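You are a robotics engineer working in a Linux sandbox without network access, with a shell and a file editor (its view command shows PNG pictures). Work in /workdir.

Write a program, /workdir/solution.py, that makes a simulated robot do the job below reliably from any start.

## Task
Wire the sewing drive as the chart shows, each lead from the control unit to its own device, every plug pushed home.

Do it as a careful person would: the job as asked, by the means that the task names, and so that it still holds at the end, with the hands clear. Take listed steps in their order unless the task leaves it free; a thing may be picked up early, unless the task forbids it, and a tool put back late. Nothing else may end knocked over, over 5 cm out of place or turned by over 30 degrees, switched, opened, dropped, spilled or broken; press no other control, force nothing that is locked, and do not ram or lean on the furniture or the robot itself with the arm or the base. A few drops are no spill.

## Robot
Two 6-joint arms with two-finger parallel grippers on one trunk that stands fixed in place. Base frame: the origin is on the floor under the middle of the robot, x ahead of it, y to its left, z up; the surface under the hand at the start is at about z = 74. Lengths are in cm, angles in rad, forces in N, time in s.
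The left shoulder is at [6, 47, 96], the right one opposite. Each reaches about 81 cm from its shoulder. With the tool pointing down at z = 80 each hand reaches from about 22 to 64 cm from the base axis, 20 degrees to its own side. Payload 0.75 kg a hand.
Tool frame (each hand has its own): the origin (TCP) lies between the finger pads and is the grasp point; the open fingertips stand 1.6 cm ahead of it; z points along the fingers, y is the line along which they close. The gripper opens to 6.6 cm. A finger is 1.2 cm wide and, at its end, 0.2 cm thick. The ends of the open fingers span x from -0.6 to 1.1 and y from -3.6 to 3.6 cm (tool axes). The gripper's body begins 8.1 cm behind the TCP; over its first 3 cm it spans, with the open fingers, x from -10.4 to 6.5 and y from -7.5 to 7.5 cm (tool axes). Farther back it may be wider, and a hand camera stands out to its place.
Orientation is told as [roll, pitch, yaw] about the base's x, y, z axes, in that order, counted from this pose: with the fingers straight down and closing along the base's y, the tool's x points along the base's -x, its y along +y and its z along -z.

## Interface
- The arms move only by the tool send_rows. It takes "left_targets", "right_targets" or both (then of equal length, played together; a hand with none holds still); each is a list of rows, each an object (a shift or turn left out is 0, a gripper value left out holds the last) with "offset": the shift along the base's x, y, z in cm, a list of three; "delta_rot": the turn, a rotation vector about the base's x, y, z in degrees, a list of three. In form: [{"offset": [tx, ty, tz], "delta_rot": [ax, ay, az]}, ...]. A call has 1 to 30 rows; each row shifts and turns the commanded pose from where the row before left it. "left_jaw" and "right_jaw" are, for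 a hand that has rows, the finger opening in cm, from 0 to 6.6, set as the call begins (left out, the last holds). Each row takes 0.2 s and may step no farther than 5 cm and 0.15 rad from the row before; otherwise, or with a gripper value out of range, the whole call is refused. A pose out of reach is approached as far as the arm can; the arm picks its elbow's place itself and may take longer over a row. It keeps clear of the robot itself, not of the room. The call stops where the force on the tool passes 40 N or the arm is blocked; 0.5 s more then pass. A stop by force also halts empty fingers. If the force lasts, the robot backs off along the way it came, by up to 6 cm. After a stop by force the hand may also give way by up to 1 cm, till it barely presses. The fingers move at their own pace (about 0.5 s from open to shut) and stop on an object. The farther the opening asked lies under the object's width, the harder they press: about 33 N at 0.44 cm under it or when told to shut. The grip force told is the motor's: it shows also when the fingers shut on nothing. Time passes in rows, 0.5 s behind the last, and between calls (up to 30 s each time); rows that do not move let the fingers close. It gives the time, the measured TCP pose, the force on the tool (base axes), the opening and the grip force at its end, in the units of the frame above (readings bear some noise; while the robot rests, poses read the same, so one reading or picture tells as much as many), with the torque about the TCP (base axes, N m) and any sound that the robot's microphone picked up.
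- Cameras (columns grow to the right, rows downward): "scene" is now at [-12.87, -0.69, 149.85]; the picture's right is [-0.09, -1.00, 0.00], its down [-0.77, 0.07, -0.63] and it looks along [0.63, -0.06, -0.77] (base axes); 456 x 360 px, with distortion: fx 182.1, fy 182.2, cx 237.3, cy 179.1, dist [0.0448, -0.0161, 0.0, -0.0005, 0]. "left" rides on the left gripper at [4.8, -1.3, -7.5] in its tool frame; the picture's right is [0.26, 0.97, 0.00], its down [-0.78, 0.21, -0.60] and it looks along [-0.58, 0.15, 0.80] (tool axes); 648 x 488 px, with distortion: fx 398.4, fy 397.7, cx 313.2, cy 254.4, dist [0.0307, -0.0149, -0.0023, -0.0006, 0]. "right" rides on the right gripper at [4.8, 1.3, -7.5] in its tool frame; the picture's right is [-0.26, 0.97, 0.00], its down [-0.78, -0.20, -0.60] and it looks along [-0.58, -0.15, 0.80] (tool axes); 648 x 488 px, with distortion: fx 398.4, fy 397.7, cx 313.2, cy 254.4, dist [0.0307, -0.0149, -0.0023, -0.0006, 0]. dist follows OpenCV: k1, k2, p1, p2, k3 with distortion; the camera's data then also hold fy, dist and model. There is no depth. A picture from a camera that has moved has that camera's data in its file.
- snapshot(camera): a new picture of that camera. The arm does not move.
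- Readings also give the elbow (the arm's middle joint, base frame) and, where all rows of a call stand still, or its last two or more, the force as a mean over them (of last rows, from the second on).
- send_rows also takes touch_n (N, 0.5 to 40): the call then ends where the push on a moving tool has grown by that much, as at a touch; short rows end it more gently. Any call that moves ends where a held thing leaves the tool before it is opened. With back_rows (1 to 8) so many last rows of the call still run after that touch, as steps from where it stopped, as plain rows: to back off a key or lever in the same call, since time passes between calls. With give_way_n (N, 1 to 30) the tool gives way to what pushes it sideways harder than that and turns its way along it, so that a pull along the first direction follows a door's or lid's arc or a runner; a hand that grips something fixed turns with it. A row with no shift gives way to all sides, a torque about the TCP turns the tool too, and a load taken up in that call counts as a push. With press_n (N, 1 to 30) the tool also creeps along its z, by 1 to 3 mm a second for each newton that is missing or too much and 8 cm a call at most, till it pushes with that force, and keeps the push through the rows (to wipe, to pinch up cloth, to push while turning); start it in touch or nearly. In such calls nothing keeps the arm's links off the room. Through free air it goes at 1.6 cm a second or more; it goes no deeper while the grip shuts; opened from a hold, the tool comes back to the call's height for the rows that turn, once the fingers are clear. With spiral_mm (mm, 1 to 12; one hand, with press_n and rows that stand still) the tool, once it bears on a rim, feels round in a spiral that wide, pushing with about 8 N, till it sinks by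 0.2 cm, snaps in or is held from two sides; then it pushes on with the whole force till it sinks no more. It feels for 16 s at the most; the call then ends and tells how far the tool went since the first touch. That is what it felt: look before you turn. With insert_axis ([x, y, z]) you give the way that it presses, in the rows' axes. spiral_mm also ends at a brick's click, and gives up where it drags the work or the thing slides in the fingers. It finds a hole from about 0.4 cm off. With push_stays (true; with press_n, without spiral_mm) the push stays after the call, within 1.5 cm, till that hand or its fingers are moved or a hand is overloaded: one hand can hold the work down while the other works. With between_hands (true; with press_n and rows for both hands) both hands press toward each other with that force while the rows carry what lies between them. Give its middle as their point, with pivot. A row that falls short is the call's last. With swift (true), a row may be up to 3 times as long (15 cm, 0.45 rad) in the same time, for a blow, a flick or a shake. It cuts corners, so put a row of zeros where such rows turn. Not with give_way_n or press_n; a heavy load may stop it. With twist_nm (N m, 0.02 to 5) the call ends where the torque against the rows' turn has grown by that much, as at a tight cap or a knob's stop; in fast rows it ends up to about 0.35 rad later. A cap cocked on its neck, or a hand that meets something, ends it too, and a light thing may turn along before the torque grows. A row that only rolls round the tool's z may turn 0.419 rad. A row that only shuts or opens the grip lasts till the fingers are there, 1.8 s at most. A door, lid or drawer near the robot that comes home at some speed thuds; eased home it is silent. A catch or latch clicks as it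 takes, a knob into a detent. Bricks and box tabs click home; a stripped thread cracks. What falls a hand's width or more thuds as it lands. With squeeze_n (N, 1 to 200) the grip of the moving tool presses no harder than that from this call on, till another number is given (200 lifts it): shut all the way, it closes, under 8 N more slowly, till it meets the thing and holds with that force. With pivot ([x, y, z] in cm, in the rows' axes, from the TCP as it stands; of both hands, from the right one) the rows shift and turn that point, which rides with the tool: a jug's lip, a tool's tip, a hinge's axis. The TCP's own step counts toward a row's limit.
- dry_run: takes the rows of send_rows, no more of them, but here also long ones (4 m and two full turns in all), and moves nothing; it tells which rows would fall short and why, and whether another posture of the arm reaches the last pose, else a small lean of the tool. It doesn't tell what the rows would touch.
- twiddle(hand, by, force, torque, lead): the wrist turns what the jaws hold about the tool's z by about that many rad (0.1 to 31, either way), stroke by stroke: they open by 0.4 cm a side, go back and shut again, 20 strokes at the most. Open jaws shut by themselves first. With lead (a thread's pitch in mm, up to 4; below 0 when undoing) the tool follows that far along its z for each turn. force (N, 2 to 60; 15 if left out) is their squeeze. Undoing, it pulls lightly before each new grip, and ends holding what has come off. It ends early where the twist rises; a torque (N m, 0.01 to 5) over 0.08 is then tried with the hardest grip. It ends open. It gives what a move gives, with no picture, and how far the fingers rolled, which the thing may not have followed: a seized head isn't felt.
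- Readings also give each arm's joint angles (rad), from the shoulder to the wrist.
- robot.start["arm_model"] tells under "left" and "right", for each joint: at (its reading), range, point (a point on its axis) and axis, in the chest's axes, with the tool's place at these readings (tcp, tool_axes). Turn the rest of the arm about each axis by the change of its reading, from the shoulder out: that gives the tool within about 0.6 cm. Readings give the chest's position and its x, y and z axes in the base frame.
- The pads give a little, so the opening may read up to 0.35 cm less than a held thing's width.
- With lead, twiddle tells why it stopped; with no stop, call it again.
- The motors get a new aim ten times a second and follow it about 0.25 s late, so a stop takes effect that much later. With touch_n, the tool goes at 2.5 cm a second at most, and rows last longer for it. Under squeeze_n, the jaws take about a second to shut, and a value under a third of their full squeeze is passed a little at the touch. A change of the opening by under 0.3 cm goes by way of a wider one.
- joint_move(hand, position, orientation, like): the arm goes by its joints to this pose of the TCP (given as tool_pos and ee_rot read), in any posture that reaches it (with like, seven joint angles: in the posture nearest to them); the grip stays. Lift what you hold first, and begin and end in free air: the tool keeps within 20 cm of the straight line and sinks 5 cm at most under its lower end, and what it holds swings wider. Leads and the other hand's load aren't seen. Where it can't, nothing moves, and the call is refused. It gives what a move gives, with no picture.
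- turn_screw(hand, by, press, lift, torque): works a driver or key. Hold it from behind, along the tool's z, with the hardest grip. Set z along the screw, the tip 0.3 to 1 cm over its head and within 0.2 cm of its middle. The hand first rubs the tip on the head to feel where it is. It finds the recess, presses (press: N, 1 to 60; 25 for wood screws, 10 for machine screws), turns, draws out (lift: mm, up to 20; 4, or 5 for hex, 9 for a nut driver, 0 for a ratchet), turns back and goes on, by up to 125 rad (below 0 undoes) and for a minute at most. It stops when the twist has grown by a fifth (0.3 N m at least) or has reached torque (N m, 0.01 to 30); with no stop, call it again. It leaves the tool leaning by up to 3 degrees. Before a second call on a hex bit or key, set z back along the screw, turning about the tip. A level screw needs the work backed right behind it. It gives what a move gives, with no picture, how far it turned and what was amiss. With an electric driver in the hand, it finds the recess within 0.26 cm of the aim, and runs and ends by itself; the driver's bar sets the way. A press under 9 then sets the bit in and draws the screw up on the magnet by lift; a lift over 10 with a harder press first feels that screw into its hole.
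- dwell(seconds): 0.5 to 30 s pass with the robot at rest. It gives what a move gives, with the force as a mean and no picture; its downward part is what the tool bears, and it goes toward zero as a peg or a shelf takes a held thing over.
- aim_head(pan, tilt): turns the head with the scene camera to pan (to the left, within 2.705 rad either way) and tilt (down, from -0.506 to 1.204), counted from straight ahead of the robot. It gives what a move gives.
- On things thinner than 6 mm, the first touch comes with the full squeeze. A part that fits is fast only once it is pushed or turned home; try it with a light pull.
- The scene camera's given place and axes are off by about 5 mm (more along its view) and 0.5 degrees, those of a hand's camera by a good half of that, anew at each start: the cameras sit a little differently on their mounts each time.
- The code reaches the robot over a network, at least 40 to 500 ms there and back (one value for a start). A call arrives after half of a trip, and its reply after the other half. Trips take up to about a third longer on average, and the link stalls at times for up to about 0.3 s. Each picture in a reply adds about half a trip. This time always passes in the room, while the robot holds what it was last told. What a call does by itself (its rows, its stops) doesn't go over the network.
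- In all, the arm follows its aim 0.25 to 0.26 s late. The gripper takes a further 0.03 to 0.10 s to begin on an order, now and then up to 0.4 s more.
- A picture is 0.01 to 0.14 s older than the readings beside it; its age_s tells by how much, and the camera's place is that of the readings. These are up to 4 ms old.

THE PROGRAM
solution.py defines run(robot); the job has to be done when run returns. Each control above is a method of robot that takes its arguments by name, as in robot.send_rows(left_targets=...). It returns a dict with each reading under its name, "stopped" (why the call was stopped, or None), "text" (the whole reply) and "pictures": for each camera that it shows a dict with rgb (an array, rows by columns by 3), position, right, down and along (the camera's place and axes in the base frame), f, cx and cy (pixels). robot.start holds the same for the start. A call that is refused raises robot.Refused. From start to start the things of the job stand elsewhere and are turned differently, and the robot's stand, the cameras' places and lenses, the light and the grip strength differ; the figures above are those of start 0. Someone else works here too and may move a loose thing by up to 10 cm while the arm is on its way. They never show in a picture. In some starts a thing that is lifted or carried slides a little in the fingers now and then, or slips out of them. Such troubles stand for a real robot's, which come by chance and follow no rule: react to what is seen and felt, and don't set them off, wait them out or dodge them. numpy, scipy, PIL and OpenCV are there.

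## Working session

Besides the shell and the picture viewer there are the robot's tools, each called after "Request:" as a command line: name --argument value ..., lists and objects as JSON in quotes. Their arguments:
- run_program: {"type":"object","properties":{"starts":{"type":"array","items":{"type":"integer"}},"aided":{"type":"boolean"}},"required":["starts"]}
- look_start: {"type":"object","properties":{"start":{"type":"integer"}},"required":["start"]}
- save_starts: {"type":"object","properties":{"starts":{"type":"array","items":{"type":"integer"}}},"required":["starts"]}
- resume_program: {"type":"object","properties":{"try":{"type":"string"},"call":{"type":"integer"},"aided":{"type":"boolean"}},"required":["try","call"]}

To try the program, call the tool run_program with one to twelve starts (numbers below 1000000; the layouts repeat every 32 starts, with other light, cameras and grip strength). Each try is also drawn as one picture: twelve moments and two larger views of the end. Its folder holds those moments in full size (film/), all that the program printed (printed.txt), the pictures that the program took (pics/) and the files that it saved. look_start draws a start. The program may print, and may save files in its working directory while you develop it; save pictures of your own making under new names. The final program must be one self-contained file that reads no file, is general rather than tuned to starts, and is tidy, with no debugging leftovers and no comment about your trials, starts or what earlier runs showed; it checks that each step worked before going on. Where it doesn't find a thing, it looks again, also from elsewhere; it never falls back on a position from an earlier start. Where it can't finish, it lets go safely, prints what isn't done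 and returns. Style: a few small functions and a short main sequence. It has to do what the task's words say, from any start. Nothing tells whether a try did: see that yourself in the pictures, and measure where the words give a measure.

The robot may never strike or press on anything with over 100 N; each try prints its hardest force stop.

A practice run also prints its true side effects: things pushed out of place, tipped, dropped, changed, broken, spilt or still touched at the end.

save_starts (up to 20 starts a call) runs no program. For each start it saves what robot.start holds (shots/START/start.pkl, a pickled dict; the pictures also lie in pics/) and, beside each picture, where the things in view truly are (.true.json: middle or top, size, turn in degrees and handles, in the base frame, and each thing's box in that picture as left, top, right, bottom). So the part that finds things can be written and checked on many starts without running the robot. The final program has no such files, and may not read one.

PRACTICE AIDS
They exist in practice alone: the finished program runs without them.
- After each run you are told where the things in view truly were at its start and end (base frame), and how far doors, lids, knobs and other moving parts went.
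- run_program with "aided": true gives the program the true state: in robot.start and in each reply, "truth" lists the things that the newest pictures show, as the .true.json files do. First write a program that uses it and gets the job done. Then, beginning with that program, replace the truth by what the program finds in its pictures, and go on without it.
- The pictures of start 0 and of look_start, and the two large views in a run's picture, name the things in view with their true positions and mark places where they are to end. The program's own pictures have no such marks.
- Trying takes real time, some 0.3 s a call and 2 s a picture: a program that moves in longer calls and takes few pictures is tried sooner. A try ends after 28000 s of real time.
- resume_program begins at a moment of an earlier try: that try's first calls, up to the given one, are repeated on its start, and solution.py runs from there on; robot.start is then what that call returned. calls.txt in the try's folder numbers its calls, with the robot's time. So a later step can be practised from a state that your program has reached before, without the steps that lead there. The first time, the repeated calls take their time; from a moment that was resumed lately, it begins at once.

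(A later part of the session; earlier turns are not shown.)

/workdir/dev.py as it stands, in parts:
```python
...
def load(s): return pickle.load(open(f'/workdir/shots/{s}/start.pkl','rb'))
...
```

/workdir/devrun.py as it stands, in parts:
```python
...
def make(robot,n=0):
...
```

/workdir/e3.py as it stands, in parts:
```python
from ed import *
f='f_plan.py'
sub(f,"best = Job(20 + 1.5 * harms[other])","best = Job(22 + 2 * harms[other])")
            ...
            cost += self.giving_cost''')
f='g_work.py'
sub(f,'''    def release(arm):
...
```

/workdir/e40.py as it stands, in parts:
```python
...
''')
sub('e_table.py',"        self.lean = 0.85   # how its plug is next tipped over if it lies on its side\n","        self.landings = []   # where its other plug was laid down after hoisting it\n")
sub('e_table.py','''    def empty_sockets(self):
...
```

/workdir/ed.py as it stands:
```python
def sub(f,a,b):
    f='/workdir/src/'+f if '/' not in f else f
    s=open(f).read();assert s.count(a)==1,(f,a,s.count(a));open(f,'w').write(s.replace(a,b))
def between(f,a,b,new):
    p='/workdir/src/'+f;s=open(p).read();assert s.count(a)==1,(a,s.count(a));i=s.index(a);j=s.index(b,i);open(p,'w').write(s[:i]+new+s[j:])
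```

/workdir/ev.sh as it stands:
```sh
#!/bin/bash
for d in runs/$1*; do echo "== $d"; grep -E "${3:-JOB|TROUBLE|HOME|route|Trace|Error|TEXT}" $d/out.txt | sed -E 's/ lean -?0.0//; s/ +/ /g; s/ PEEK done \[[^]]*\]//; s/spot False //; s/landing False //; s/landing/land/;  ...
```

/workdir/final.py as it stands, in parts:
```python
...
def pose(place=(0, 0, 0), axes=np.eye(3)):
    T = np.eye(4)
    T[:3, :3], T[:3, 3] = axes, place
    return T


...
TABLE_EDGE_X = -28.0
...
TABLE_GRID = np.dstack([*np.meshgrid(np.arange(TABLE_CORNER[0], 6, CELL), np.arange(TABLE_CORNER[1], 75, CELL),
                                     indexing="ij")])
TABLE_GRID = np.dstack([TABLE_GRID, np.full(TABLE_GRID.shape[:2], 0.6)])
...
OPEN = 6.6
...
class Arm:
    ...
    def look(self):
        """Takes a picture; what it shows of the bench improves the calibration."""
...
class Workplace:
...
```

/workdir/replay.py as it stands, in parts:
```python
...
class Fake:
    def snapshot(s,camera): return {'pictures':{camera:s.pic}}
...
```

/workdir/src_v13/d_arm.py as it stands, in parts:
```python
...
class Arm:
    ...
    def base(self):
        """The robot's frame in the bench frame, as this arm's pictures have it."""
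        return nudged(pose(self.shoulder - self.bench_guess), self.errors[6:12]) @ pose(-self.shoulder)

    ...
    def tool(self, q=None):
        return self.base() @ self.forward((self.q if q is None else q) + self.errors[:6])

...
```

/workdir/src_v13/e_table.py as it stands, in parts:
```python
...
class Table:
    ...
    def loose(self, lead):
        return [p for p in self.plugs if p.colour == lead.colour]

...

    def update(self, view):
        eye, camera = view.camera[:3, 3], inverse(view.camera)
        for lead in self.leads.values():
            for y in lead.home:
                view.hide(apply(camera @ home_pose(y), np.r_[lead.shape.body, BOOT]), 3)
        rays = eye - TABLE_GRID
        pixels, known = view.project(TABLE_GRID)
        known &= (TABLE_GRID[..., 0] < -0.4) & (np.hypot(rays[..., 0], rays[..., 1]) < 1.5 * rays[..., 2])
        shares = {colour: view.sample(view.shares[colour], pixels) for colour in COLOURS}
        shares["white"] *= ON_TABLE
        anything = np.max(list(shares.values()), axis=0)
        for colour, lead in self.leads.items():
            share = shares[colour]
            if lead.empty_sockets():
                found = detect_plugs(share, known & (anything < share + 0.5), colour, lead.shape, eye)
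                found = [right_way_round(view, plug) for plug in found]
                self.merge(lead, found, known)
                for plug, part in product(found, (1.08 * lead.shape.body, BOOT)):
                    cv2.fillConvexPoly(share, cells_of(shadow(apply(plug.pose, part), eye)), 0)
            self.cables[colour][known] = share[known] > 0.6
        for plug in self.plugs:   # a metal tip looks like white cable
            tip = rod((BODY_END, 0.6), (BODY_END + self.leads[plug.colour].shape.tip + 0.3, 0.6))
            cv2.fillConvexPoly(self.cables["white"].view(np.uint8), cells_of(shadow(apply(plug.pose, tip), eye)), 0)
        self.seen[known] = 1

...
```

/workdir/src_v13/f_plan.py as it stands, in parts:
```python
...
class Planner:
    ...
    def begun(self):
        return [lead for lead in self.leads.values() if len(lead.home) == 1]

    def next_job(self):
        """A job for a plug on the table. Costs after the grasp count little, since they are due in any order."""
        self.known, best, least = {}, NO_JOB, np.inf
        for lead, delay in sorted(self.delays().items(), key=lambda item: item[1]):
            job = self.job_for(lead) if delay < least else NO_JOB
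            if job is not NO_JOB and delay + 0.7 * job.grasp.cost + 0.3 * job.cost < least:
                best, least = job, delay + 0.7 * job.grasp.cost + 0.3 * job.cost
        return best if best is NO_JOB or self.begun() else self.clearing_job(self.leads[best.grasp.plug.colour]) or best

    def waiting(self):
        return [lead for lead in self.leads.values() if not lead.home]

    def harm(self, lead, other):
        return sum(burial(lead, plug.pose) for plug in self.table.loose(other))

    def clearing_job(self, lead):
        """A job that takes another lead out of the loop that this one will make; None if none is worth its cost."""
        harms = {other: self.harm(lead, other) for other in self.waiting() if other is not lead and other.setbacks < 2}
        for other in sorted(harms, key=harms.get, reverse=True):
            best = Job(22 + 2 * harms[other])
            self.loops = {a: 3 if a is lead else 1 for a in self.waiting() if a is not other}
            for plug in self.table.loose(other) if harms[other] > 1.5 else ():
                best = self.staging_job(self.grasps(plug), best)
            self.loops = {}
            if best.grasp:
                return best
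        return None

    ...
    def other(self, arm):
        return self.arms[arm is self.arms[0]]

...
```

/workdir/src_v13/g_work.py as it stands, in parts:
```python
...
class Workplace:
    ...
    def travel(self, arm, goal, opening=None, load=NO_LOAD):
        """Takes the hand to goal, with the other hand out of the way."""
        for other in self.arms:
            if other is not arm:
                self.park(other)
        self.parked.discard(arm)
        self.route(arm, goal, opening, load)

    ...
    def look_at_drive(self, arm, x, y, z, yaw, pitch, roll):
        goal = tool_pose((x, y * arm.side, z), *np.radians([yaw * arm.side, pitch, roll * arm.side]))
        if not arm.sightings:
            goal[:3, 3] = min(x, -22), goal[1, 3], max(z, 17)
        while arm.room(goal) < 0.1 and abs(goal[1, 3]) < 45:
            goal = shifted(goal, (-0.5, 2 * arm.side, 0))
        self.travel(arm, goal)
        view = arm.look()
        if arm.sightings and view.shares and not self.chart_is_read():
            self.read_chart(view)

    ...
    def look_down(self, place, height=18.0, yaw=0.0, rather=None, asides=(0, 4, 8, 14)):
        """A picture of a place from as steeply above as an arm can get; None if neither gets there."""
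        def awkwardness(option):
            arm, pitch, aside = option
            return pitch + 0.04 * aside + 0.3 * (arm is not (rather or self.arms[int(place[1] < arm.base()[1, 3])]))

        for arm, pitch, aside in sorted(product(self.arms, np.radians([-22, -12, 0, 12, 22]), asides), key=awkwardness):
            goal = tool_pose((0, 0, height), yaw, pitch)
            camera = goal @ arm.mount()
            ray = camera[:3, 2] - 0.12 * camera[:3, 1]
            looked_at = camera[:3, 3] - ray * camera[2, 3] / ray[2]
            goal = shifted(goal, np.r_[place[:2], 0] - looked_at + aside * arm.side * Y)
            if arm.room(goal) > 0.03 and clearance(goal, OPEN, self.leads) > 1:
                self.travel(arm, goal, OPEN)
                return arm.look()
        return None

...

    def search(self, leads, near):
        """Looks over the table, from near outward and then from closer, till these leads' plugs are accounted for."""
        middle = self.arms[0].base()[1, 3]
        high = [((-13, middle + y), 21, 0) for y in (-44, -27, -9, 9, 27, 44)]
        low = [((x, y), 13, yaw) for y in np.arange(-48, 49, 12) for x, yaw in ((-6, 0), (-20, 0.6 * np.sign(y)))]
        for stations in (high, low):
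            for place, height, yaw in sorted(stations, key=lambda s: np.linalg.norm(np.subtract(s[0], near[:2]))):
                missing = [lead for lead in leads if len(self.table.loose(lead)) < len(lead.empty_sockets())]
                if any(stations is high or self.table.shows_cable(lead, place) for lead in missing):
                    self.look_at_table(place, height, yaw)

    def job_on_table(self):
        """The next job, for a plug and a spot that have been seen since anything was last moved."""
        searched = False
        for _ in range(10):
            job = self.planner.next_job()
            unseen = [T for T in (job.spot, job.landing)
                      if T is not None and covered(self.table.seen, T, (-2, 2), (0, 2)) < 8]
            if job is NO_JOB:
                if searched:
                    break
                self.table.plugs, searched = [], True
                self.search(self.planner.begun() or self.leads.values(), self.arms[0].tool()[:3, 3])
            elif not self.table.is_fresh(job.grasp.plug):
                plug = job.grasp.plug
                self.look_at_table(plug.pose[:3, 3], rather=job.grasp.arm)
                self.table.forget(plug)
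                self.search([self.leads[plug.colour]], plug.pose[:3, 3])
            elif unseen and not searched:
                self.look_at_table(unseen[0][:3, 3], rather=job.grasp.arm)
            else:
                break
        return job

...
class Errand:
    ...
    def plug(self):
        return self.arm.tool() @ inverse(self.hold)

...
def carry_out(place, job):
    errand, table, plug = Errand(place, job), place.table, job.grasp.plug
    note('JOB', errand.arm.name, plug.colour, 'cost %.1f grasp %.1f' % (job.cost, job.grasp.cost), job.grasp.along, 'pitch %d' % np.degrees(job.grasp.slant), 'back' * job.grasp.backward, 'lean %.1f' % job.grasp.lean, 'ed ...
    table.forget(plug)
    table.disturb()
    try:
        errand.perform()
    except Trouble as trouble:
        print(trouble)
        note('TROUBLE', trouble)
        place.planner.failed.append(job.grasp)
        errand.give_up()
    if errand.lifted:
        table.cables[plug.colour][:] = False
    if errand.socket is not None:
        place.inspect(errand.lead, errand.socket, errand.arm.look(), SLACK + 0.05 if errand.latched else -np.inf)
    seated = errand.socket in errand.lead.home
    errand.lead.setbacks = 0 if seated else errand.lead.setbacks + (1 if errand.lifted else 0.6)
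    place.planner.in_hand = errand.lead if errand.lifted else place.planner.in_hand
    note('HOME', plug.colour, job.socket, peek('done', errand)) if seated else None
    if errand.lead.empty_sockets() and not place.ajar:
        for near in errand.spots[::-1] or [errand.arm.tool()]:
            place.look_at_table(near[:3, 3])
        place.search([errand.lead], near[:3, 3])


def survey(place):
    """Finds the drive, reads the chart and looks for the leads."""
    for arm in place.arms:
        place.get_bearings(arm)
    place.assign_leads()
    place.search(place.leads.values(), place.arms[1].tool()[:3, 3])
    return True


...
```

```bash
cd /workdir && python - <<'E'
from ed import *
sub('e_table.py','''    def update(self, view):
        eye, camera''','''    def hangs_over(self, lead):
        """Whether one of a lead's plugs is missing while its cable runs to the table's edge."""
        at_edge = TABLE_GRID[self.cables[lead.colour]][:, 0] < TABLE_EDGE_X + 3
        return len(self.loose(lead)) == 1 and at_edge.sum() > 20

    def update(self, view):
        eye, camera''')
sub('f_plan.py','''    def waiting(self):
        return [lead for lead in self.leads.values() if not lead.home]

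    def harm(''','''    def harm(''')
sub('f_plan.py','''    def next_job(self):''','''    def waiting(self):
        return [lead for lead in self.leads.values() if not lead.home]

    def next_job(self):''')
between('f_plan.py','    def clearing_job(self, lead):','        for other in sorted(harms','''    def clearing_job(self, lead):
        """A job that is to go before this lead's; None if none is worth its cost.

        It saves a lead that may slide off the table, or takes one out of the loop that this lead will make.
        """
        harms = {other: self.harm(lead, other) for other in self.waiting() if other is not lead and other.setbacks < 2}
        harms.update({other: 20 for other in self.waiting() if self.table.hangs_over(other) and other.setbacks < 6})
''')
sub('g_work.py','''    def search(self, leads, near):
        """Looks over the table, from near outward and then from closer, till these leads' plugs are accounted for."""
        middle = self.arms[0].base()[1, 3]
''','''    def search(self, near):
        """Looks over the table, from near outward and then from closer, till the plugs that are due are all found."""
        middle, leads = self.arms[0].base()[1, 3], self.planner.begun() or self.planner.waiting()
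''')
sub('g_work.py','self.search(self.planner.begun() or self.leads.values(), self.arms[0].tool()[:3, 3])','self.search(self.arms[0].tool()[:3, 3])')
sub('g_work.py','self.search([self.leads[plug.colour]], plug.pose[:3, 3])','self.search(plug.pose[:3, 3])')
sub('g_work.py','place.search([errand.lead], near[:3, 3])','place.search(near[:3, 3])')
sub('g_work.py','place.search(place.leads.values(), place.arms[1].tool()[:3, 3])','place.search(place.arms[1].tool()[:3, 3])')
E
grep -n "search(" src/*.py; cat src/d_arm.py | sed -n 1,239p
```

```text
src/g_work.py:116:    def search(self, near):
src/g_work.py:138:                self.search(self.arms[0].tool()[:3, 3])
src/g_work.py:143:                self.search(plug.pose[:3, 3])
src/g_work.py:545:        place.search(near[:3, 3])
src/g_work.py:553:    place.search(place.arms[1].tool()[:3, 3])
# ---------------------------------------------------------------- arms

ALONG_FOREARM = np.array([[0, 0, -1], [0, 1, 0], [1, 0, 0]], float)   # wrist axes in the tool frame
# Expected errors: the six joints' zeros, the arm's base on the bench, the camera on the hand.
ERROR_SIZES = np.array([0.03, 0.01, 0.01, 0.06, 0.04, 0.06] + [3, 8, 0.4, 0.008, 0.008, 0.03]
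                       + [0.25, 0.25, 0.45, 0.005, 0.005, 0.005])
JOINT_RANGES = np.array([[-3.0, 0.1, 0.55, -2.9, 0.2, -3.04], [3.0, 2.0, 2.7, 2.9, 2.18, 3.04]])
# How far each joint's command has to swing before a joint that turns back moves again.
DEAD_BANDS = np.array([0.005, 0.029, 0.013, 0.005, 0.009, 0.005])
JOINT_STIFFNESS = np.array([7000, 17500, 17500, 3500, 5500, 2000])   # N cm / rad
BENCH_GUESS = np.array([50.0, -2.0, 74.0])   # in the robot's frame; only aims the first look
PLATFORM_X, PLATFORM_Z = 17.5, 87.0   # the hand has to stay ahead of or above the robot's own platform
OPEN = 6.6
SHORTFALLS = ("out of reach", "commanded pose is now the measured")


def camera_of(picture):
    axes = np.array([picture["right"], picture["down"], picture["along"]], float).T
    return pose(picture["position"], Rotation.from_matrix(axes).as_matrix())


class Arm:
    """One arm, calibrated against the bench from its own pictures as it works.

    Its joints are: waist, rise of the upper arm, bend of the elbow and the wrist's roll, bend and twist.
    """

    def __init__(self, robot, name):
        self.robot, self.name, self.side = robot, name, 1 if name == "left" else -1
        model = robot.start["arm_model"][name]
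        shoulder, elbow, wrist = np.array(model["point"])[[1, 3, 5]]
        self.shoulder = shoulder + robot.start["chest position"]
        links = np.diff([shoulder, elbow, wrist, model["tcp"]], axis=0)
        self.upper, self.fore, self.hand = np.linalg.norm(links, axis=1)
        self.popped = False   # whether a plug was heard to come out of its socket
        self.read(robot.start)
        self.command = self.forward(self.q)
        self.plain_mount = inverse(self.command) @ camera_of(robot.start["pictures"][name])
        self.bench_guess = BENCH_GUESS.copy()
        self.errors, self.spread = np.zeros(18), np.diag(ERROR_SIZES ** 2)
        self.sightings = []
        self.wanted, self.way, self.lead = self.q, np.zeros(6), np.zeros(6)
        self.misses = 0   # how many moves in a row have ended far from their goals
        self.wood = None

    def forward(self, q, with_axes=False):
        """The tool's pose in the robot's frame as the robot itself reckons it."""
        waist = turn(q[0] * Z)
        elbow = self.shoulder + self.upper * (waist @ turn(-q[1] * Y))[:, 0]
        forearm = waist @ turn((q[2] - q[1]) * Y)
        wrist = elbow + self.fore * forearm[:, 0]
        rolled = forearm @ turn(q[3] * X)
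        hand = rolled @ turn(q[4] * Y) @ turn(q[5] * X)
        T = pose(wrist + self.hand * hand[:, 0], hand @ ALONG_FOREARM.T)
        if not with_axes:
            return T
        return (T, np.array([self.shoulder, self.shoulder, elbow, wrist, wrist, wrist]),
                np.array([Z, -waist[:, 1], waist[:, 1], forearm[:, 0], rolled[:, 1], hand[:, 0]]))

    def backward(self, T):
        """The joints for a pose in the robot's frame, or for a stack of poses."""
        x, y, z = np.moveaxis(T[..., :3, 3] - self.hand * T[..., :3, 2] - self.shoulder, -1, 0)
        cosine = (x * x + y * y + z * z - self.upper ** 2 - self.fore ** 2) / (2 * self.upper * self.fore)
        waist, bend = np.arctan2(y, x), np.arccos(np.clip(cosine, -1, 1))
        rise = np.arctan2(self.fore * np.sin(bend), self.upper + self.fore * np.cos(bend))
        rise = rise + np.arctan2(z, np.hypot(x, y))
        along = np.stack([np.cos(waist), np.sin(waist), np.tan(rise - bend)], -1) * np.cos(rise - bend)[..., None]
        across = np.stack([-np.sin(waist), np.cos(waist), 0 * waist], -1)
        W = np.stack([along, across, np.cross(along, across)], -2) @ T[..., :3, :3] @ ALONG_FOREARM
        return np.stack([waist, rise, bend, np.arctan2(W[..., 1, 0], -W[..., 2, 0]),
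                         np.arccos(np.clip(W[..., 0, 0], -1, 1)), np.arctan2(W[..., 0, 1], W[..., 0, 2])], -1)

    def base(self):
        """The robot's frame in the bench frame, as this arm's pictures have it."""
        return nudged(pose(self.shoulder - self.bench_guess), self.errors[6:12]) @ pose(-self.shoulder)

    def mount(self):
        return self.plain_mount @ nudged(np.eye(4), self.errors[12:])

    def tool(self, q=None):
        return self.base() @ self.forward((self.q if q is None else q) + self.errors[:6])

    def joints_for(self, T):
        q = self.backward(inverse(self.base()) @ T) - self.errors[:6]
        q[..., 5] = wrap(q[..., 5])
        return q

    def room(self, T):
        """How far, in rad, the joints stay from their limits at this pose; nearness to the platform counts alike."""
        q = self.joints_for(T)
        free = np.minimum(q - JOINT_RANGES[0], JOINT_RANGES[1] - q)
        free[..., 3] = free[..., 3] * np.sin(q[..., 4]) - 0.1   # a nearly straight wrist rolls far for a small turn
        x, _, z = np.moveaxis((inverse(self.base()) @ T)[..., :3, :] @ HAND_CORNERS.T, -2, 0)
        return np.minimum(free.min(-1), 0.15 * np.maximum(x - PLATFORM_X, z - PLATFORM_Z).min(-1))

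    def camera_model(self, q):
        """The camera's pose at these joints, and how each of the errors moves it."""
        base = self.base()
        T, points, axes = self.forward(q + self.errors[:6], True)
        camera = base @ T @ self.mount()
        points, axes = apply(base, points), axes @ base[:3, :3].T
        J = np.zeros((6, 18))
        J[:, :6] = np.c_[np.cross(axes, camera[:3, 3] - points), axes].T
        J[:, 6:12] = np.eye(6)
        J[:3, 9:12] = np.cross(np.eye(3), camera[:3, 3] - points[0]).T
        J[:3, 12:15] = J[3:, 15:] = camera[:3, :3]
        return camera, J

    def calibrate(self):
        """Fits the errors to all sightings of the bench; those near the present posture count most."""
        for round_ in range(4):
            A, b = np.diag(ERROR_SIZES ** -2.0), -self.errors / ERROR_SIZES ** 2
            for q, seen, information in self.sightings:
                camera, J = self.camera_model(q)
                far = min(np.linalg.norm((q - self.q) * [2, 2, 1, 0.5, 0.5, 0.5]), 1.5)
                noise = np.diag([0.015 + 0.04 * far] * 3 + [0.001 + 0.001 * far] * 3) ** 2
                W, miss = np.linalg.solve(np.eye(6) + information @ noise, information), gap(seen, camera)
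                if round_ > 1:
                    W = W / (1 + miss @ W @ miss / 12)
                A, b = A + J.T @ W @ J, b + J.T @ W @ miss
            self.errors = self.errors + np.linalg.solve(A, b)
        self.spread = np.linalg.inv(A)

    def read(self, reply):
        axes = Rotation.from_euler("xyz", reply[self.name + "_ee_rot"]).as_matrix() @ DOWN
        self.q = self.backward(pose(reply[self.name + "_tool_pos"], axes))
        self.opening = reply[self.name + "_width"]
        self.force = np.array(reply[self.name + "_wrist_force"], float)
        self.reply, self.popped = reply, self.popped or "pop" in reply.get("text", "")

    def holds(self):
        return self.opening > 0.2 and self.reply[self.name + "_grip_force"] > 5

    def look(self):
        """Takes a picture; what it shows of the bench improves the calibration."""
        picture = self.robot.snapshot(camera=self.name)["pictures"][self.name]
        self.q = self.backward(camera_of(picture) @ inverse(self.plain_mount))
        camera, J = self.camera_model(self.q)
        view = View(picture, camera, self.mount(), self.opening, 4 if len(self.sightings) > 4 else 10)
        sighting = locate_camera(DRIVE_EDGES, view, J @ self.spread @ J.T)
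        if sighting:
            self.sightings.append((self.q, *sighting))
            self.calibrate()
            view.camera = self.camera_model(self.q)[0]
        note(setattr(view, 'located', sighting is not None)) if False else setattr(view, 'located', sighting is not None)
        wood = wood_colour(view)
        self.wood = self.wood if wood is None else wood
        view.shares = None if self.wood is None else colour_shares(view.rgb, self.wood)
        return view

    def send(self, commands, opening=None):
        """Plays these commanded poses as rows; returns why the robot stopped short, if it did."""
        rows, jaw = [], {} if opening is None else {self.name + "_jaw": float(opening)}
        elbow_step = 0.03 if self.holds() else 0.06
        for T in commands:
            step, bend = gap(T, self.command), abs(self.backward(T)[2] - self.backward(self.command)[2])
            parts = int(max(np.linalg.norm(step[:3]) / 4.9, np.linalg.norm(step[3:]) / 0.145, bend / elbow_step)) + 1
            step = step / parts
            rows += [{"offset": step[:3].tolist(), "delta_rot": np.degrees(step[3:]).tolist()}] * parts
            self.command = T
        for first in range(0, len(rows), 30):
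            try:
                self.read(self.robot.send_rows(**{self.name + "_targets": rows[first:first + 30]}, **jaw))
                stopped = self.reply["stopped"] or next((s for s in SHORTFALLS if s in self.reply["text"]), None)
            except self.robot.Refused as refusal:
                stopped = str(refusal)
            if stopped:
                self.command = self.forward(self.q)
                return stopped
        return None

    def grip(self, opening):
        self.send([self.command] * 3, opening)

    def take_up_friction(self, change):
        """Lets the command lead the joints that this change moves by their friction; tells which those are."""
        moving = np.abs(change) > 0.002
        way = np.where(moving, np.sign(change), self.way)
        self.lead, self.way = self.lead + (way - self.way) * DEAD_BANDS / 2, way
        return moving

    def follow(self, path, learning=1.0, opening=None):
        """Moves the tool through these poses, and learns from what it lags at the end."""
        commands, q = [], self.q if learning == 1 else self.wanted
        for T in path:
            self.wanted = self.joints_for(T)
            q = np.where(self.take_up_friction(self.wanted - q), self.wanted, q)
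            aim = self.wanted + self.lead
            aim[4] = min(aim[4], JOINT_RANGES[1, 4] + 0.005)
            commands.append(self.forward(aim))
        stopped = self.send(commands, opening)
        self.misses = self.misses + 1 if not stopped and apart(self.tool(), path[-1]) > 3.5 else 0
        if stopped or self.misses:
            self.way, self.lead = np.zeros(6), np.zeros(6)
            if self.misses > 1 and np.linalg.norm(self.force) < 25:   # the robot's command is not the one kept here
                self.command = self.forward(self.q)
            raise Trouble(f"the {self.name} arm fell short: {stopped or 'something holds it back'}")
        self.lead = self.lead + learning * np.clip(wrap(self.wanted - self.q), -0.03, 0.03)

    def go(self, goal, stride=1.5):
        self.follow(line(self.tool(), goal, stride))

    def ease(self, goal, count=26):
        """Moves along a line, starting and stopping softly, so that a hanging lead does not swing.

        The fingers dip on the way as far as the wrist needs to stay bent.
        """
        start, shares = self.tool(), (1 - np.cos(np.linspace(0, np.pi, count + 1)[1:])) / 2
        dips = np.arange(4) * 0.15
        paths = np.array([[righted(nudged(start, s * gap(goal, start)), dip * np.sin(np.pi * s)) for s in shares]
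                          for dip in dips])
        self.follow(paths[np.argmax(np.minimum(self.room(paths).min(1), 0.12) - 0.1 * dips)])

    def glide(self, start, goal, stride):
        """Moves along a line in short steps, making up for the error after each."""
        for T in line(start, goal, stride):
            self.follow([T], learning=0.45)

    def swing(self, start, goal, stride):
        """Poses from start to goal with the joints turning evenly and the height changing evenly."""
        first, last = self.joints_for(start), self.joints_for(goal)
        count = int(max(np.linalg.norm(goal[:3, 3] - start[:3, 3]), 25 * np.abs(last - first).max()) / stride) + 1
        shares = np.arange(1, count + 1) / count
        poses = [self.tool(first + s * (last - first)) for s in shares]
        return [shifted(T, (s * goal[2, 3] + (1 - s) * start[2, 3] - T[2, 3]) * Z) for s, T in zip(shares, poses)]

    def push(self, goal, force):
        """Aims at goal and bears on along the bench's x with about this force, allowing for each joint's give."""
        q = self.joints_for(goal)
        self.take_up_friction(self.joints_for(shifted(goal, 0.3 * np.sign(force) * X)) - q)
        T, points, axes = self.forward(q, True)
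        torques = np.cross(axes, apply(T, (0, 0, 1.3)) - points) @ self.base()[0, :3] * force
        return self.send([self.forward(q + self.lead + torques / JOINT_STIFFNESS)])

    def relax(self):
        self.lead, self.way = self.lead - self.way * DEAD_BANDS / 2, np.zeros(6)
        self.send([self.forward(self.q + self.lead)])
```

```bash
cd /workdir && sed -n 168,176p runs/042_start332/calls.txt && cat > solution.py <<'E'
import os
os.environ['OPENBLAS_NUM_THREADS']='1'
import sys; sys.path.insert(0,'/workdir')
import devrun
def run(robot):
    L,robot=devrun.make(robot)
    assign=L.Workplace.assign_leads
    def assign2(p):
        assign(p);p.leads['white'].home.update(p.leads['white'].sockets)
    L.Workplace.assign_leads=assign2
    L.run(robot)
E
```

```text
168 344.3 s send_rows
169 346.0 s send_rows
170 346.1 s snapshot
171 353.2 s send_rows
172 358.7 s send_rows
173 358.8 s snapshot
174 362.7 s send_rows
175 362.8 s snapshot
176 370.5 s send_rows
```

Request:
resume_program --try "042_start332" --call 173 --aided true

```text
start 332: the program crashed; ended at 359 s after 0 calls; force stops 0; side effects: none; picture: runs/043_start332/film.png
truly, at the start (base frame, cm): yellow lead middle [35.7, -23.7, 74.3]; yellow plug middle [39.1, -37.2, 74.7], turned -158.0 degrees; yellow plug middle [42.6, -35.8, 74.7], turned -158.0 degrees; red lead middle [31.0, -34.1, 74.3]; red plug middle [24.6, -22.9, 74.7], turned 22.0 degrees; red plug middle [28.1, -21.5, 74.7], turned 21.0 degrees; blue lead middle [36.6, 29.8, 74.3]; blue plug middle [40.7, 17.4, 74.7], turned -153.0 degrees; blue plug middle [44.1, 19.1, 74.7], turned -153.0 degrees; green lead middle [34.4, 16.0, 74.3]; green plug middle [32.5, 29.9, 74.7], turned 0.0 degrees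; green plug middle [36.3, 29.9, 74.7], turned 0.0 degrees; white lead middle [25.6, -15.8, 74.3]; white plug middle [31.7, -5.0, 74.7], turned -26.0 degrees; white plug middle [35.1, -6.7, 74.7], turned -26.0 degrees; wiring chart middle [64.9, -6.5, 87.3], turned -90.0 degrees
truly, at the end (base frame, cm): yellow lead middle [20.3, -17.0, 66.3]; yellow plug middle [25.4, -32.2, 74.7], turned 82.0 degrees; red lead middle [31.0, -33.1, 74.3]; red plug middle [23.4, -22.8, 74.7], turned 32.0 degrees; red plug middle [28.1, -20.2, 74.7], turned 18.0 degrees; blue lead middle [36.6, 29.8, 74.3]; blue plug middle [40.7, 17.4, 74.7], turned -153.0 degrees; blue plug middle [44.1, 19.1, 74.7], turned -153.0 degrees; green lead middle [34.4, 16.0, 74.3]; green plug middle [32.5, 29.9, 74.7], turned 0.0 degrees; green plug middle [36.3, 29.9, 74.7], turned 0.0 degrees; white lead middle [36.7, -25.8, 76.1]; white plug middle [46.0, -41.5, 77.2], turned -90.0 degrees; white plug middle [45.9, -10.5, 77.2], turned 52.0 degrees; wiring chart middle [64.9, -6.5, 87.3], turned -90.0 degrees
Traceback (most recent call last):
  File "solution.py", line 11, in run
    L.run(robot)
    ~~~~~^^^^^^^
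  File "/tmp/lib_all.py", line 2024, in run
    place = Workplace(robot)
  File "/tmp/lib_all.py", line 1451, in __init__
    self.arms = [Arm(robot, name) for name in ("left", "right")]
                 ~~~^^^^^^^^^^^^^
  File "/tmp/lib_all.py", line 587, in __init__
    self.plain_mount = inverse(self.command) @ camera_of(robot.start["pictures"][name])
                                                         ~~~~~~~~~~~~~~~~~~~~~~~^^^^^^
KeyError: 'right'
```

```bash
cd /workdir && cat > solution.py <<'E'
import os
os.environ['OPENBLAS_NUM_THREADS']='1'
import sys; sys.path.insert(0,'/workdir')
import devrun
def run(robot):
    start=dict(robot.start);start['pictures']={c:robot.snapshot(camera=c)['pictures'][c] for c in ('left','right')}
    start={**robot.dwell(seconds=0.5),**start}
    L,robot=devrun.make(robot);robot.start=start
    assign=L.Workplace.assign_leads
    def assign2(p):
        assign(p);p.leads['white'].home.update(p.leads['white'].sockets)
    L.Workplace.assign_leads=assign2
    L.run(robot)
E
```

```text
(no output)
```

Request:
resume_program --try "042_start332" --call 173 --aided true

```text
start 332: the program ran to its end; ended at 509 s after 91 calls; force stops 0; side effects: none; picture: runs/044_start332/film.png
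truly, at the start (base frame, cm): yellow lead middle [35.7, -23.7, 74.3]; yellow plug middle [39.1, -37.2, 74.7], turned -158.0 degrees; yellow plug middle [42.6, -35.8, 74.7], turned -158.0 degrees; red lead middle [31.0, -34.1, 74.3]; red plug middle [24.6, -22.9, 74.7], turned 22.0 degrees; red plug middle [28.1, -21.5, 74.7], turned 21.0 degrees; blue lead middle [36.6, 29.8, 74.3]; blue plug middle [40.7, 17.4, 74.7], turned -153.0 degrees; blue plug middle [44.1, 19.1, 74.7], turned -153.0 degrees; green lead middle [34.4, 16.0, 74.3]; green plug middle [32.5, 29.9, 74.7], turned 0.0 degrees; green plug middle [36.3, 29.9, 74.7], turned 0.0 degrees; white lead middle [25.6, -15.8, 74.3]; white plug middle [31.7, -5.0, 74.7], turned -26.0 degrees; white plug middle [35.1, -6.7, 74.7], turned -26.0 degrees; wiring chart middle [64.9, -6.5, 87.3], turned -90.0 degrees
truly, at the end (base frame, cm): yellow lead middle [20.3, -17.0, 66.3]; red lead middle [31.0, -33.1, 74.3]; red plug middle [23.4, -22.8, 74.7], turned 32.0 degrees; red plug middle [28.1, -20.2, 74.7], turned 18.0 degrees; blue lead middle [36.6, 29.8, 74.3]; blue plug middle [40.7, 17.4, 74.7], turned -153.0 degrees; blue plug middle [44.1, 19.1, 74.7], turned -153.0 degrees; green lead middle [34.4, 16.0, 74.3]; green plug middle [32.5, 29.9, 74.7], turned 0.0 degrees; green plug middle [36.3, 29.9, 74.7], turned 0.0 degrees; white lead middle [36.7, -25.8, 76.1]; white plug middle [46.0, -41.5, 77.2], turned -90.0 degrees; white plug middle [45.9, -10.5, 77.2], turned 52.0 degrees
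the right camera does not find the drive
the right camera does not find the drive
the right camera does not find the drive
nothing is wired
```

```bash
cd /workdir && cp final_v13.py solution.py; ./ev.sh 044 170
```

```text
== runs/044_start332
38 TROUBLE outside the right camera does not find the drive
62 TROUBLE outside the right camera does not find the drive
86 TROUBLE outside the right camera does not find the drive
```

```bash
cd /workdir && head -30 runs/044_start332/out.txt | cut -c1-170; ls runs/044_start332/pics/*.png | sed 's/.*\///' | head -22 | tr '\n' ' '; python - <<'E'
import pickle,glob,numpy as np
np.set_printoptions(precision=3,suppress=True)
for f in sorted(glob.glob('runs/044_start332/shots/*.pkl'))[5:8]:
    s=pickle.load(open(f,'rb'));print(s['name'],s['q'],'\n',s['mount'])
E
```

```text
3    look left True (-20.5 11.5 16.8 yaw 147) jump [ 2.4   0.1  -0.31 -0.81 -2.41 -4.19] rt 4
3 chart at None
5    look left True (-24.9 10.0 21.0 yaw 165) jump [0.17 0.05 0.03 0.51 0.09 0.28] rt 6
5 chart at [-0.06 -0.66  0.26  0.27  0.32  0.69]
7    look left True (-12.8 13.2 8.9 yaw 155) jump [ 0.02 -0.02 -0.13  0.03 -0.29 -0.  ] rt 8
9    look left True (-16.0 17.0 13.9 yaw -141) jump [-0.14  0.17 -0.03  0.15 -0.03  0.1 ] rt 14
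11    look left True (-10.1 30.0 9.1 yaw -178) jump [ 0.04  0.04 -0.07  0.09 -0.16  0.08] rt 17
13    look left True (-15.9 38.0 16.2 yaw 124) jump [ 0.08 -0.11 -0.   -0.08 -0.08  0.04] rt 19
16    look right False (-22.4 -12.1 17.0 yaw -152) jump [ 0.08  0.11  0.03 -0.14  0.06 -0.15] rt 22
18    look right False (-25.3 -9.9 21.0 yaw -165) jump [-0.03 -0.01  0.03 -0.11 -0.04  0.01] rt 24
20    look right False (-22.0 -12.9 17.1 yaw -155) jump [-0.04 -0.02  0.02 -0.02  0.01  0.01] rt 26
22    look right False (-22.1 -17.0 16.7 yaw 142) jump [-0.    0.04  0.05  0.03  0.06 -0.24] rt 28
24    look right False (-21.9 -29.9 17.5 yaw 178) jump [-0.03 -0.07  0.03 -0.01  0.03  0.27] rt 31
26    look right False (-22.1 -38.0 16.8 yaw -124) jump [ 0.01 -0.03  0.03 -0.14  0.06 -0.03] rt 33
28    look right False (-22.8 -12.0 16.6 yaw -151) jump [ 0.    0.05  0.04 -0.02 -0.04 -0.06] rt 35
30    look right False (-25.1 -10.1 21.5 yaw -165) jump [-0.01 -0.04  0.01 -0.07 -0.07  0.02] rt 37
32    look right False (-21.9 -13.1 17.0 yaw -154) jump [ 0.04 -0.07 -0.01 -0.06  0.14 -0.01] rt 39
34    look right False (-22.1 -17.0 16.8 yaw 141) jump [ 0.01  0.02 -0.    0.   -0.01 -0.08] rt 41
36    look right False (-21.9 -29.9 17.6 yaw 178) jump [-0.03 -0.03  0.04  0.08  0.04 -0.02] rt 43
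38    look right False (-22.2 -38.1 16.6 yaw -125) jump [ 0.02 -0.01  0.04 -0.15  0.    0.1 ] rt 45
38 TROUBLE outside the right camera does not find the drive
40    look right False (-23.2 -12.0 17.0 yaw -151) jump [-0.02  0.    0.04  0.01 -0.01 -0.01] rt 48
42    look right False (-24.8 -9.7 21.3 yaw -165) jump [ 0.01 -0.01  0.03 -0.05 -0.06  0.05] rt 50
44    look right False (-22.0 -13.1 17.1 yaw -155) jump [-0.06 -0.02 -0.01 -0.06 -0.01  0.05] rt 51
46    look right False (-22.1 -17.1 16.7 yaw 141) jump [ 0.02  0.   -0.01 -0.07  0.03 -0.17] rt 53
48    look right False (-21.8 -29.9 17.4 yaw 179) jump [-0.02 -0.02  0.04  0.01  0.07  0.04] rt 56
50    look right False (-22.3 -37.9 17.2 yaw -124) jump [-0.03 -0.02  0.   -0.13  0.03  0.03] rt 58
52    look right False (-23.0 -12.3 16.0 yaw -151) jump [-0.01 -0.01  0.03 -0.08  0.01 -0.04] rt 60
54    look right False (-24.8 -10.0 21.6 yaw -165) jump [-0.01 -0.02  0.01 -0.06 -0.13 -0.03] rt 62
56    look right False (-21.9 -12.8 17.4 yaw -155) jump [-0.02 -0.03  0.02 -0.04  0.04  0.04] rt 63
209_left.png 210_left.png 211_right.png 215_left.png 217_left.png 219_left.png 221_left.png 224_left.png 226_left.png 229_right.png 231_right.png 233_right.png 235_right.png 238_right.png 240_right.png 242_right.png 244_right.png 246_right.png 248_right.png 250_right.png 253_right.png 255_right.png left [-0.388  1.46   2.032 -0.016  1.033  0.51 ] 
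 [[ 0.255 -0.775 -0.578  4.58 ]
 [ 0.967  0.204  0.152 -1.096]
 [-0.    -0.598  0.802 -7.444]
 [ 0.     0.     0.     1.   ]]
right [ 1.025  1.223  1.707 -0.082  0.97   0.58 ] 
 [[-0.256 -0.774 -0.578  4.822]
 [ 0.967 -0.205 -0.154  1.279]
 [ 0.    -0.598  0.801 -7.387]
 [ 0.     0.     0.     1.   ]]
right [ 1.22   1.312  1.713 -0.338  0.991  1.122] 
 [[-0.256 -0.774 -0.578  4.822]
 [ 0.967 -0.205 -0.154  1.279]
 [ 0.    -0.598  0.801 -7.387]
 [ 0.     0.     0.     1.   ]]
```

```bash
cd /workdir && cat src/c_view.py && python - <<'E'
import cv2,glob,numpy as np
ims=[]
for f in ['runs/044_start332/pics/229_right.png','runs/044_start332/pics/231_right.png','runs/044_start332/pics/235_right.png','runs/042_start332/pics/020_right.png','runs/042_start332/pics/022_right.png','runs/042_start332/pics/027_right.png']:
    im=cv2.imread(f)[::-1,::-1].copy();cv2.putText(im,f[5:],(5,25),0,0.8,(255,255,255),2);ims.append(im)
cv2.imwrite('v/a.png',np.vstack([np.hstack(ims[:3]),np.hstack(ims[3:])]))
E
```

```text
# ---------------------------------------------------------------- pictures

def slopes_of(image):
    return np.stack([cv2.Sobel(image, -1, 1, 0), cv2.Sobel(image, -1, 0, 1)], -1) / 8


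class View:
    """A hand camera's picture with the camera's pose and the part that the fingers hide."""

    def __init__(self, picture, camera, mount, opening, margin=4):
        self.rgb, self.camera, self.mount, self.opening = picture["rgb"], camera, mount, opening
        self.f = picture["f"]
        self.focal = np.array([self.f, picture.get("fy", self.f)])
        self.centre = np.array([picture["cx"], picture["cy"]])
        self.dist = picture.get("dist", np.zeros(5))
        self.hidden = np.zeros(self.rgb.shape[:2], np.float32)
        for side in (1, -1):
            for part in FINGER:
                self.hide(apply(inverse(mount), (part + opening / 2 * Y) * [1, side, 1]), margin)
        grey = cv2.cvtColor(self.rgb, cv2.COLOR_RGB2GRAY).astype(np.float32)
        sharp, level = cv2.GaussianBlur(grey, (0, 0), 0.9), cv2.GaussianBlur(grey, (0, 0), 2.5) + 25
        self.slopes = np.dstack([slopes_of(sharp), level])

    def pixels(self, seen):
        """Pixels of points given in the camera's frame."""
        flat = np.clip(seen[..., :2] / np.maximum(seen[..., 2:], 0.3), -1.6, 1.6)
        x, y = flat[..., 0], flat[..., 1]
        k1, k2, p1, p2, k3 = self.dist
        r2 = np.minimum(x * x + y * y, 1.5)
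        grow = 1 + r2 * (k1 + r2 * (k2 + r2 * k3))
        bent = np.stack([x * grow + 2 * p1 * x * y + p2 * (r2 + 2 * x * x),
                         y * grow + p1 * (r2 + 2 * y * y) + 2 * p2 * x * y], -1)
        return bent * self.focal + self.centre

    def hide(self, corners, margin):
        """Marks as hidden the convex body with these corners (camera frame)."""
        points = np.concatenate([(s * corners[:, None] + (1 - s) * corners).reshape(-1, 3) for s in (0, 0.2, 0.5)])
        points = points[(points[:, 2] > 0.8) & (np.abs(points[:, :2]).max(1) < 1.6 * points[:, 2])]
        if len(points):
            hull = cv2.convexHull(self.pixels(points).round().astype(np.int32))
            cv2.fillConvexPoly(self.hidden, hull, 1)
            cv2.polylines(self.hidden, [hull], True, 1, 2 * margin)

    @staticmethod
    def sample(image, pixels, outside=0):
        grid = pixels.astype(np.float32).reshape(len(pixels), -1, 2)
        values = cv2.remap(image, grid, None, cv2.INTER_LINEAR, borderValue=(outside,) * 4)
        return values.reshape(pixels.shape[:-1] + image.shape[2:])

    def project(self, points, camera=None):
        """The pixels at which these places of the bench appear, and whether they are in sight."""
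        seen = apply(inverse(self.camera if camera is None else camera), points)
        pixels = np.where(seen[..., 2:] > 2, self.pixels(seen), -9)
        return pixels, self.sample(self.hidden, pixels, 1) < 0.01

    def edges_in_picture(self, edges, camera):
        """Each edge point in the camera's frame, its pixel, and the picture's normal there."""
        axes = camera[:3, :3]
        seen = apply(inverse(camera), edges[:, :3])
        at = self.pixels(seen)
        normal = unit(self.pixels(seen + 0.02 * edges[:, 3:6] @ axes) - at)[:, ::-1] * [1, -1]
        side = ((self.pixels(seen + 0.02 * edges[:, 6:9] @ axes) - at) * normal).sum(1)
        return seen, at, normal * np.sign(side)[:, None]


def fit_edges(view, camera, edges_from, slopes, expected, stiffness, gates):
    """Moves the camera's pose till a model's edges lie on the picture's.

    slopes holds the x and y slopes of an image and the level that they are measured against.
    The pose is drawn toward the expected one. Returns the pose, the information that the
    picture gives on it, and how well each edge point was matched.
    """
    for gate in gates:
        edges = edges_from(camera)
        if len(edges) < 8:
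            return camera, np.zeros((6, 6)), np.zeros(1)
        seen, at, normal = view.edges_in_picture(edges, camera)
        offsets = np.arange(-2 * gate - 2, 2 * gate + 2.1, 0.5)
        probes = at[:, None] + offsets[:, None] * normal[:, None]
        gx, gy, level = np.moveaxis(view.sample(slopes, probes), -1, 0)
        across, along = gx * normal[:, :1] + gy * normal[:, 1:], gx * normal[:, 1:] - gy * normal[:, :1]
        strength = np.sqrt(np.clip((across / (level + 1e-3) - 0.006) / 0.04, 0, 1))
        strength *= (np.abs(along) < 0.5 * across) & (view.sample(view.hidden, probes, 1) < 0.5)
        strength = strength[:, 1:-1] * (across[:, 1:-1] >= across[:, :-2]) * (across[:, 1:-1] > across[:, 2:])
        i, j = np.arange(len(at)), (strength * np.exp(-0.5 * (offsets[1:-1] / gate) ** 2)).argmax(1)
        before, top, after = across[i, j], across[i, j + 1], across[i, j + 2]
        off = offsets[j + 1] + 0.25 * np.clip((after - before) / np.maximum(2 * top - before - after, 1e-6), -1, 1)

        axes, depth = camera[:3, :3], seen[:, 2:]
        pull = view.f / depth * np.c_[normal, -(normal * seen[:, :2] / depth).sum(1)] @ axes.T
        J = np.c_[-pull, np.cross(pull, seen @ axes.T)]
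        slack = np.hypot(0.4, edges[:, 9] * view.f / depth[:, 0])
        step, astray = np.zeros(6), gap(camera, expected)
        for _ in range(4):
            trust = strength[i, j] / (1 + ((off - J @ step) / np.maximum(gate / 2, slack)) ** 2) ** 2
            weight = trust / (2 * np.maximum(slack, gate / 3)) ** 2
            information = J.T @ (J * weight[:, None])
            step = np.linalg.solve(information + stiffness, J.T @ (weight * off) - stiffness @ astray)
        camera = nudged(camera, step)
    return camera, information, strength[i, j] * np.exp(-0.5 * ((off - J @ step) / (slack + 0.3)) ** 2)


def behind_boxes(points, eye):
    ray = eye - points + 1e-9
    hidden = np.zeros(points.shape[:-1], bool)
    for b in BOXES:
        near = (np.array([0, b.y - b.half_width - 0.3, 0]) - points) / ray
        far = (np.array([BOX_DEPTH + 0.5, b.y + b.half_width + 0.3, b.height + 0.4]) - points) / ray
        hidden |= np.minimum(near, far).max(-1) < np.maximum(near, far).min(-1)
    return hidden & (points[..., 0] > 1)


def in_view(model, view, camera):
    edges = model[view.project(model[:, :3], camera)[1]]
    return edges[~behind_boxes(edges[:, :3], camera[:3, 3])]


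def search_model(model, view, cameras, reach):
    """Tries these camera poses, each swung by up to reach pixels; returns the best matches."""
    gx, gy, level = np.moveaxis(view.slopes, -1, 0)
    strength = np.sqrt(np.clip((np.hypot(gx, gy) / level - 0.008) / 0.05, 0, 1)) * (1 - view.hidden)
    direction, k, layers = np.arctan2(gy, gx), reach // 4, []
    for angle in np.arange(16) * np.pi / 8:
        layer = cv2.dilate(strength * (np.cos(direction - angle) > 0.93), np.ones((5, 5), np.uint8))
        layer = cv2.GaussianBlur(layer, (0, 0), 2)[::4, ::4]
        layers.append(np.pad(layer - cv2.blur(layer, (15, 15)), k + 1))
    windows = np.lib.stride_tricks.sliding_window_view(np.array(layers), (2 * k + 1, 2 * k + 1), axis=(1, 2))
    found = []
    for camera in cameras:
        edges = model[~behind_boxes(model[:, :3], camera[:3, 3])]
        seen, at, normal = view.edges_in_picture(edges, camera)
        inside = (seen[:, 2] > 2) & (at > 0).all(1) & (at < np.array(view.hidden.shape[::-1]) - 4).all(1)
        if inside.sum() < 20:
            continue
        layer = np.round(np.arctan2(normal[inside, 1], normal[inside, 0]) * 8 / np.pi).astype(int) % 16
        column, row = np.round(at[inside] / 4).astype(int).T + 1
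        score = windows[layer, row, column].sum(0)
        middle = np.median(at[inside], axis=0) - view.centre
        swing = 4 * (np.array(np.unravel_index(score.argmax(), score.shape))[::-1] - k)
        rays = unit(np.array([[*(middle + swing), view.f], [*middle, view.f]]))
        found.append((score.max(), camera @ pose(axes=turn(np.cross(*rays)))))
    return [camera for _, camera in sorted(found, key=lambda f: -f[0])[:5]]


def locate_camera(model, view, spread):
    """The camera's true pose from a model's edges in its picture, or None.

    spread is the covariance of the pose that the view was given.
    """
    shift, swing = np.sqrt(np.diag(spread)[:3]), np.sqrt(np.diag(spread)[3:].max())
    starts = [view.camera]
    if shift.max() > 0.15 or swing > 0.008:
        steps = [np.arange(-round(s / 2), round(s / 2) + 1) * 4.0 for s in shift[:2]]
        rolls = np.arange(-round(swing * 40), round(swing * 40) + 1) * 0.06
        depths = (-1, 0, 1) if 0.4 < shift.max() < 3 else (0,)
        trials = [shifted(view.camera, (x, y, 0)) @ pose(d * Z, turn(roll * Z))
                  for x in steps[0] for y in steps[1] for d in depths for roll in rolls]
        starts += search_model(model, view, trials, int(np.clip(1500 * swing + 40 * shift.max(), 24, 96)))
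    stiffness = np.linalg.inv(4 * spread + np.diag([0.1] * 3 + [0.004] * 3) ** 2)
    fits = [fit_edges(view, start, lambda c: in_view(model, view, c), view.slopes, view.camera, stiffness,
                      (8, 6, 4, 3, 2, 1.5, 1.2, 1.2)) for start in starts]
    camera, information, match = max(fits, key=lambda fit: fit[2].sum())
    points, share = (150, 0.65) if shift.max() > 3 else (30, 0.5) if len(starts) > 1 else (13, 0.5)
    return (camera, information) if match.sum() > points and match.mean() > share else None
```

View /workdir/v/a.png

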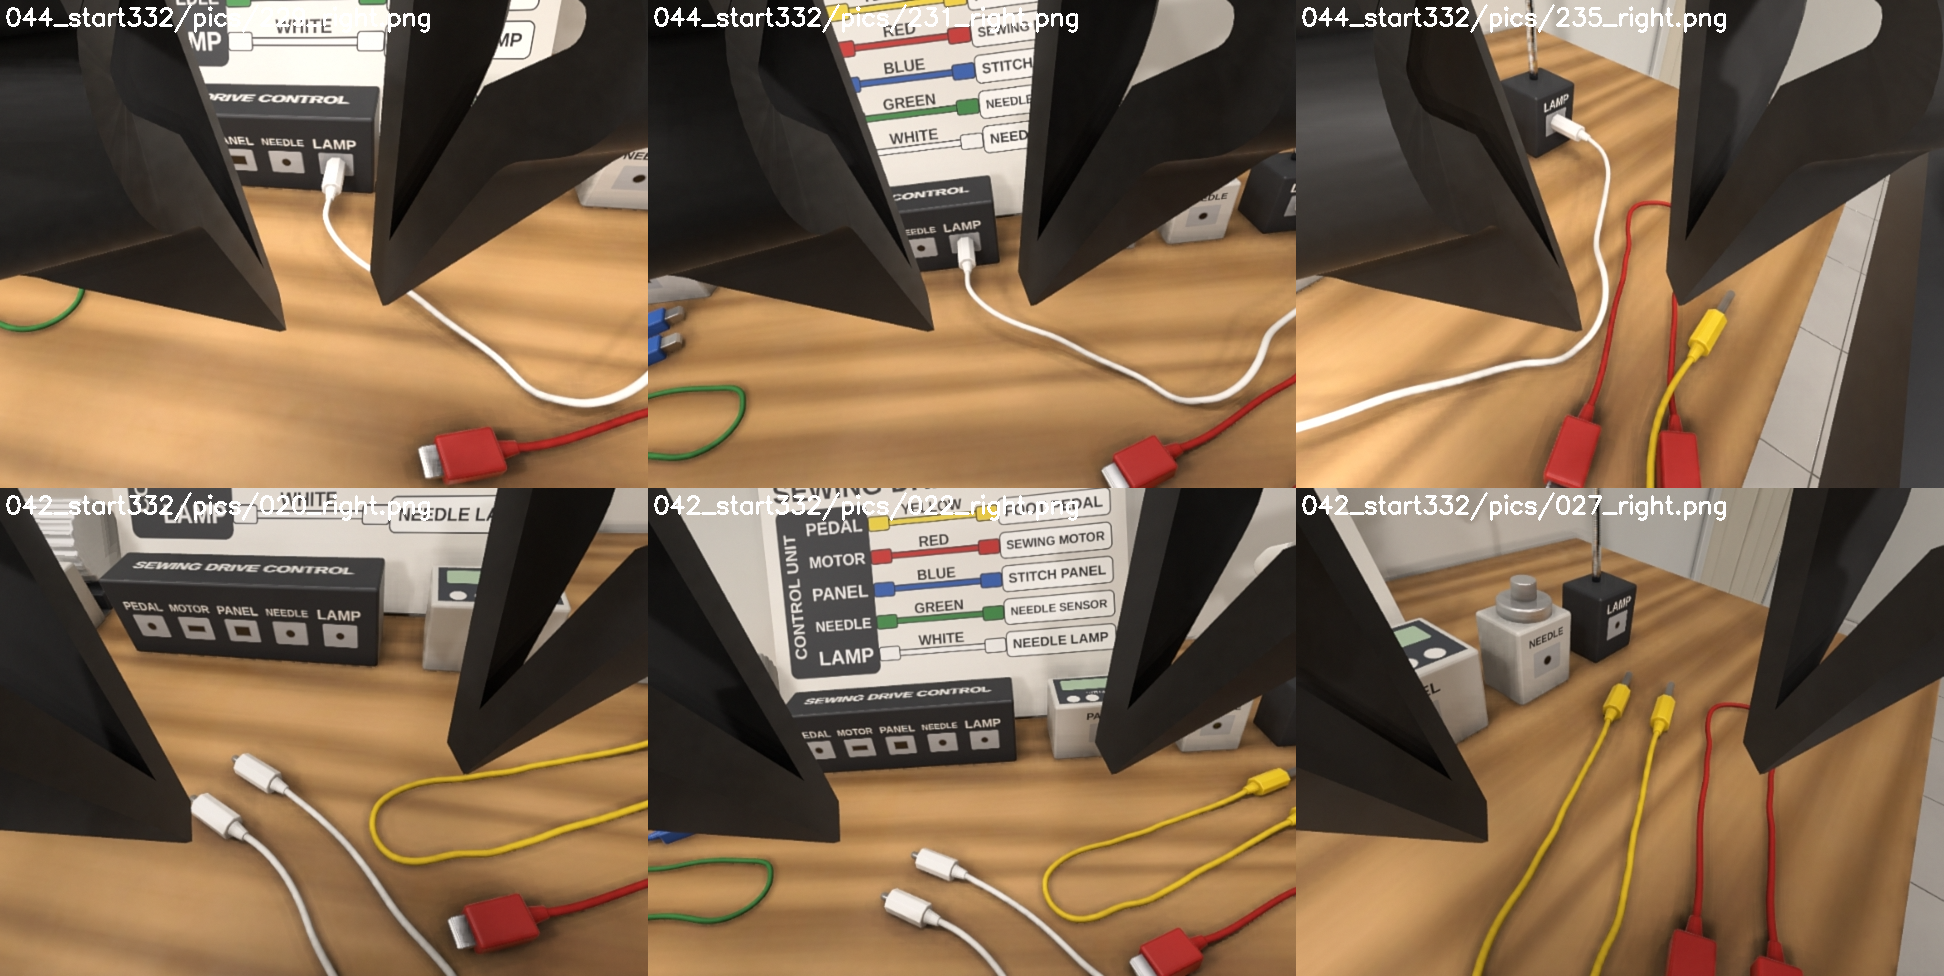

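```bash
cd /workdir && python - <<'E'
from ed import *
sub('g_work.py','''        self.travel(arm, goal)
        view = arm.look()''','''        self.travel(arm, goal, OPEN)
        view = arm.look()''')
E
cat > res332.py <<'E'
import os
os.environ['OPENBLAS_NUM_THREADS']='1'
import sys; sys.path.insert(0,'/workdir')
import devrun
def run(robot):
    start=dict(robot.start);start['pictures']={c:robot.snapshot(camera=c)['pictures'][c] for c in ('left','right')}
    start={**robot.dwell(seconds=0.5),**start}
    L,robot=devrun.make(robot);robot.start=start
    assign=L.Workplace.assign_leads
    def assign2(p):
        assign(p);p.leads['white'].home.update(p.leads['white'].sockets)
    L.Workplace.assign_leads=assign2
    L.run(robot)
E
cp res332.py solution.py
```

```text
(no output)
```

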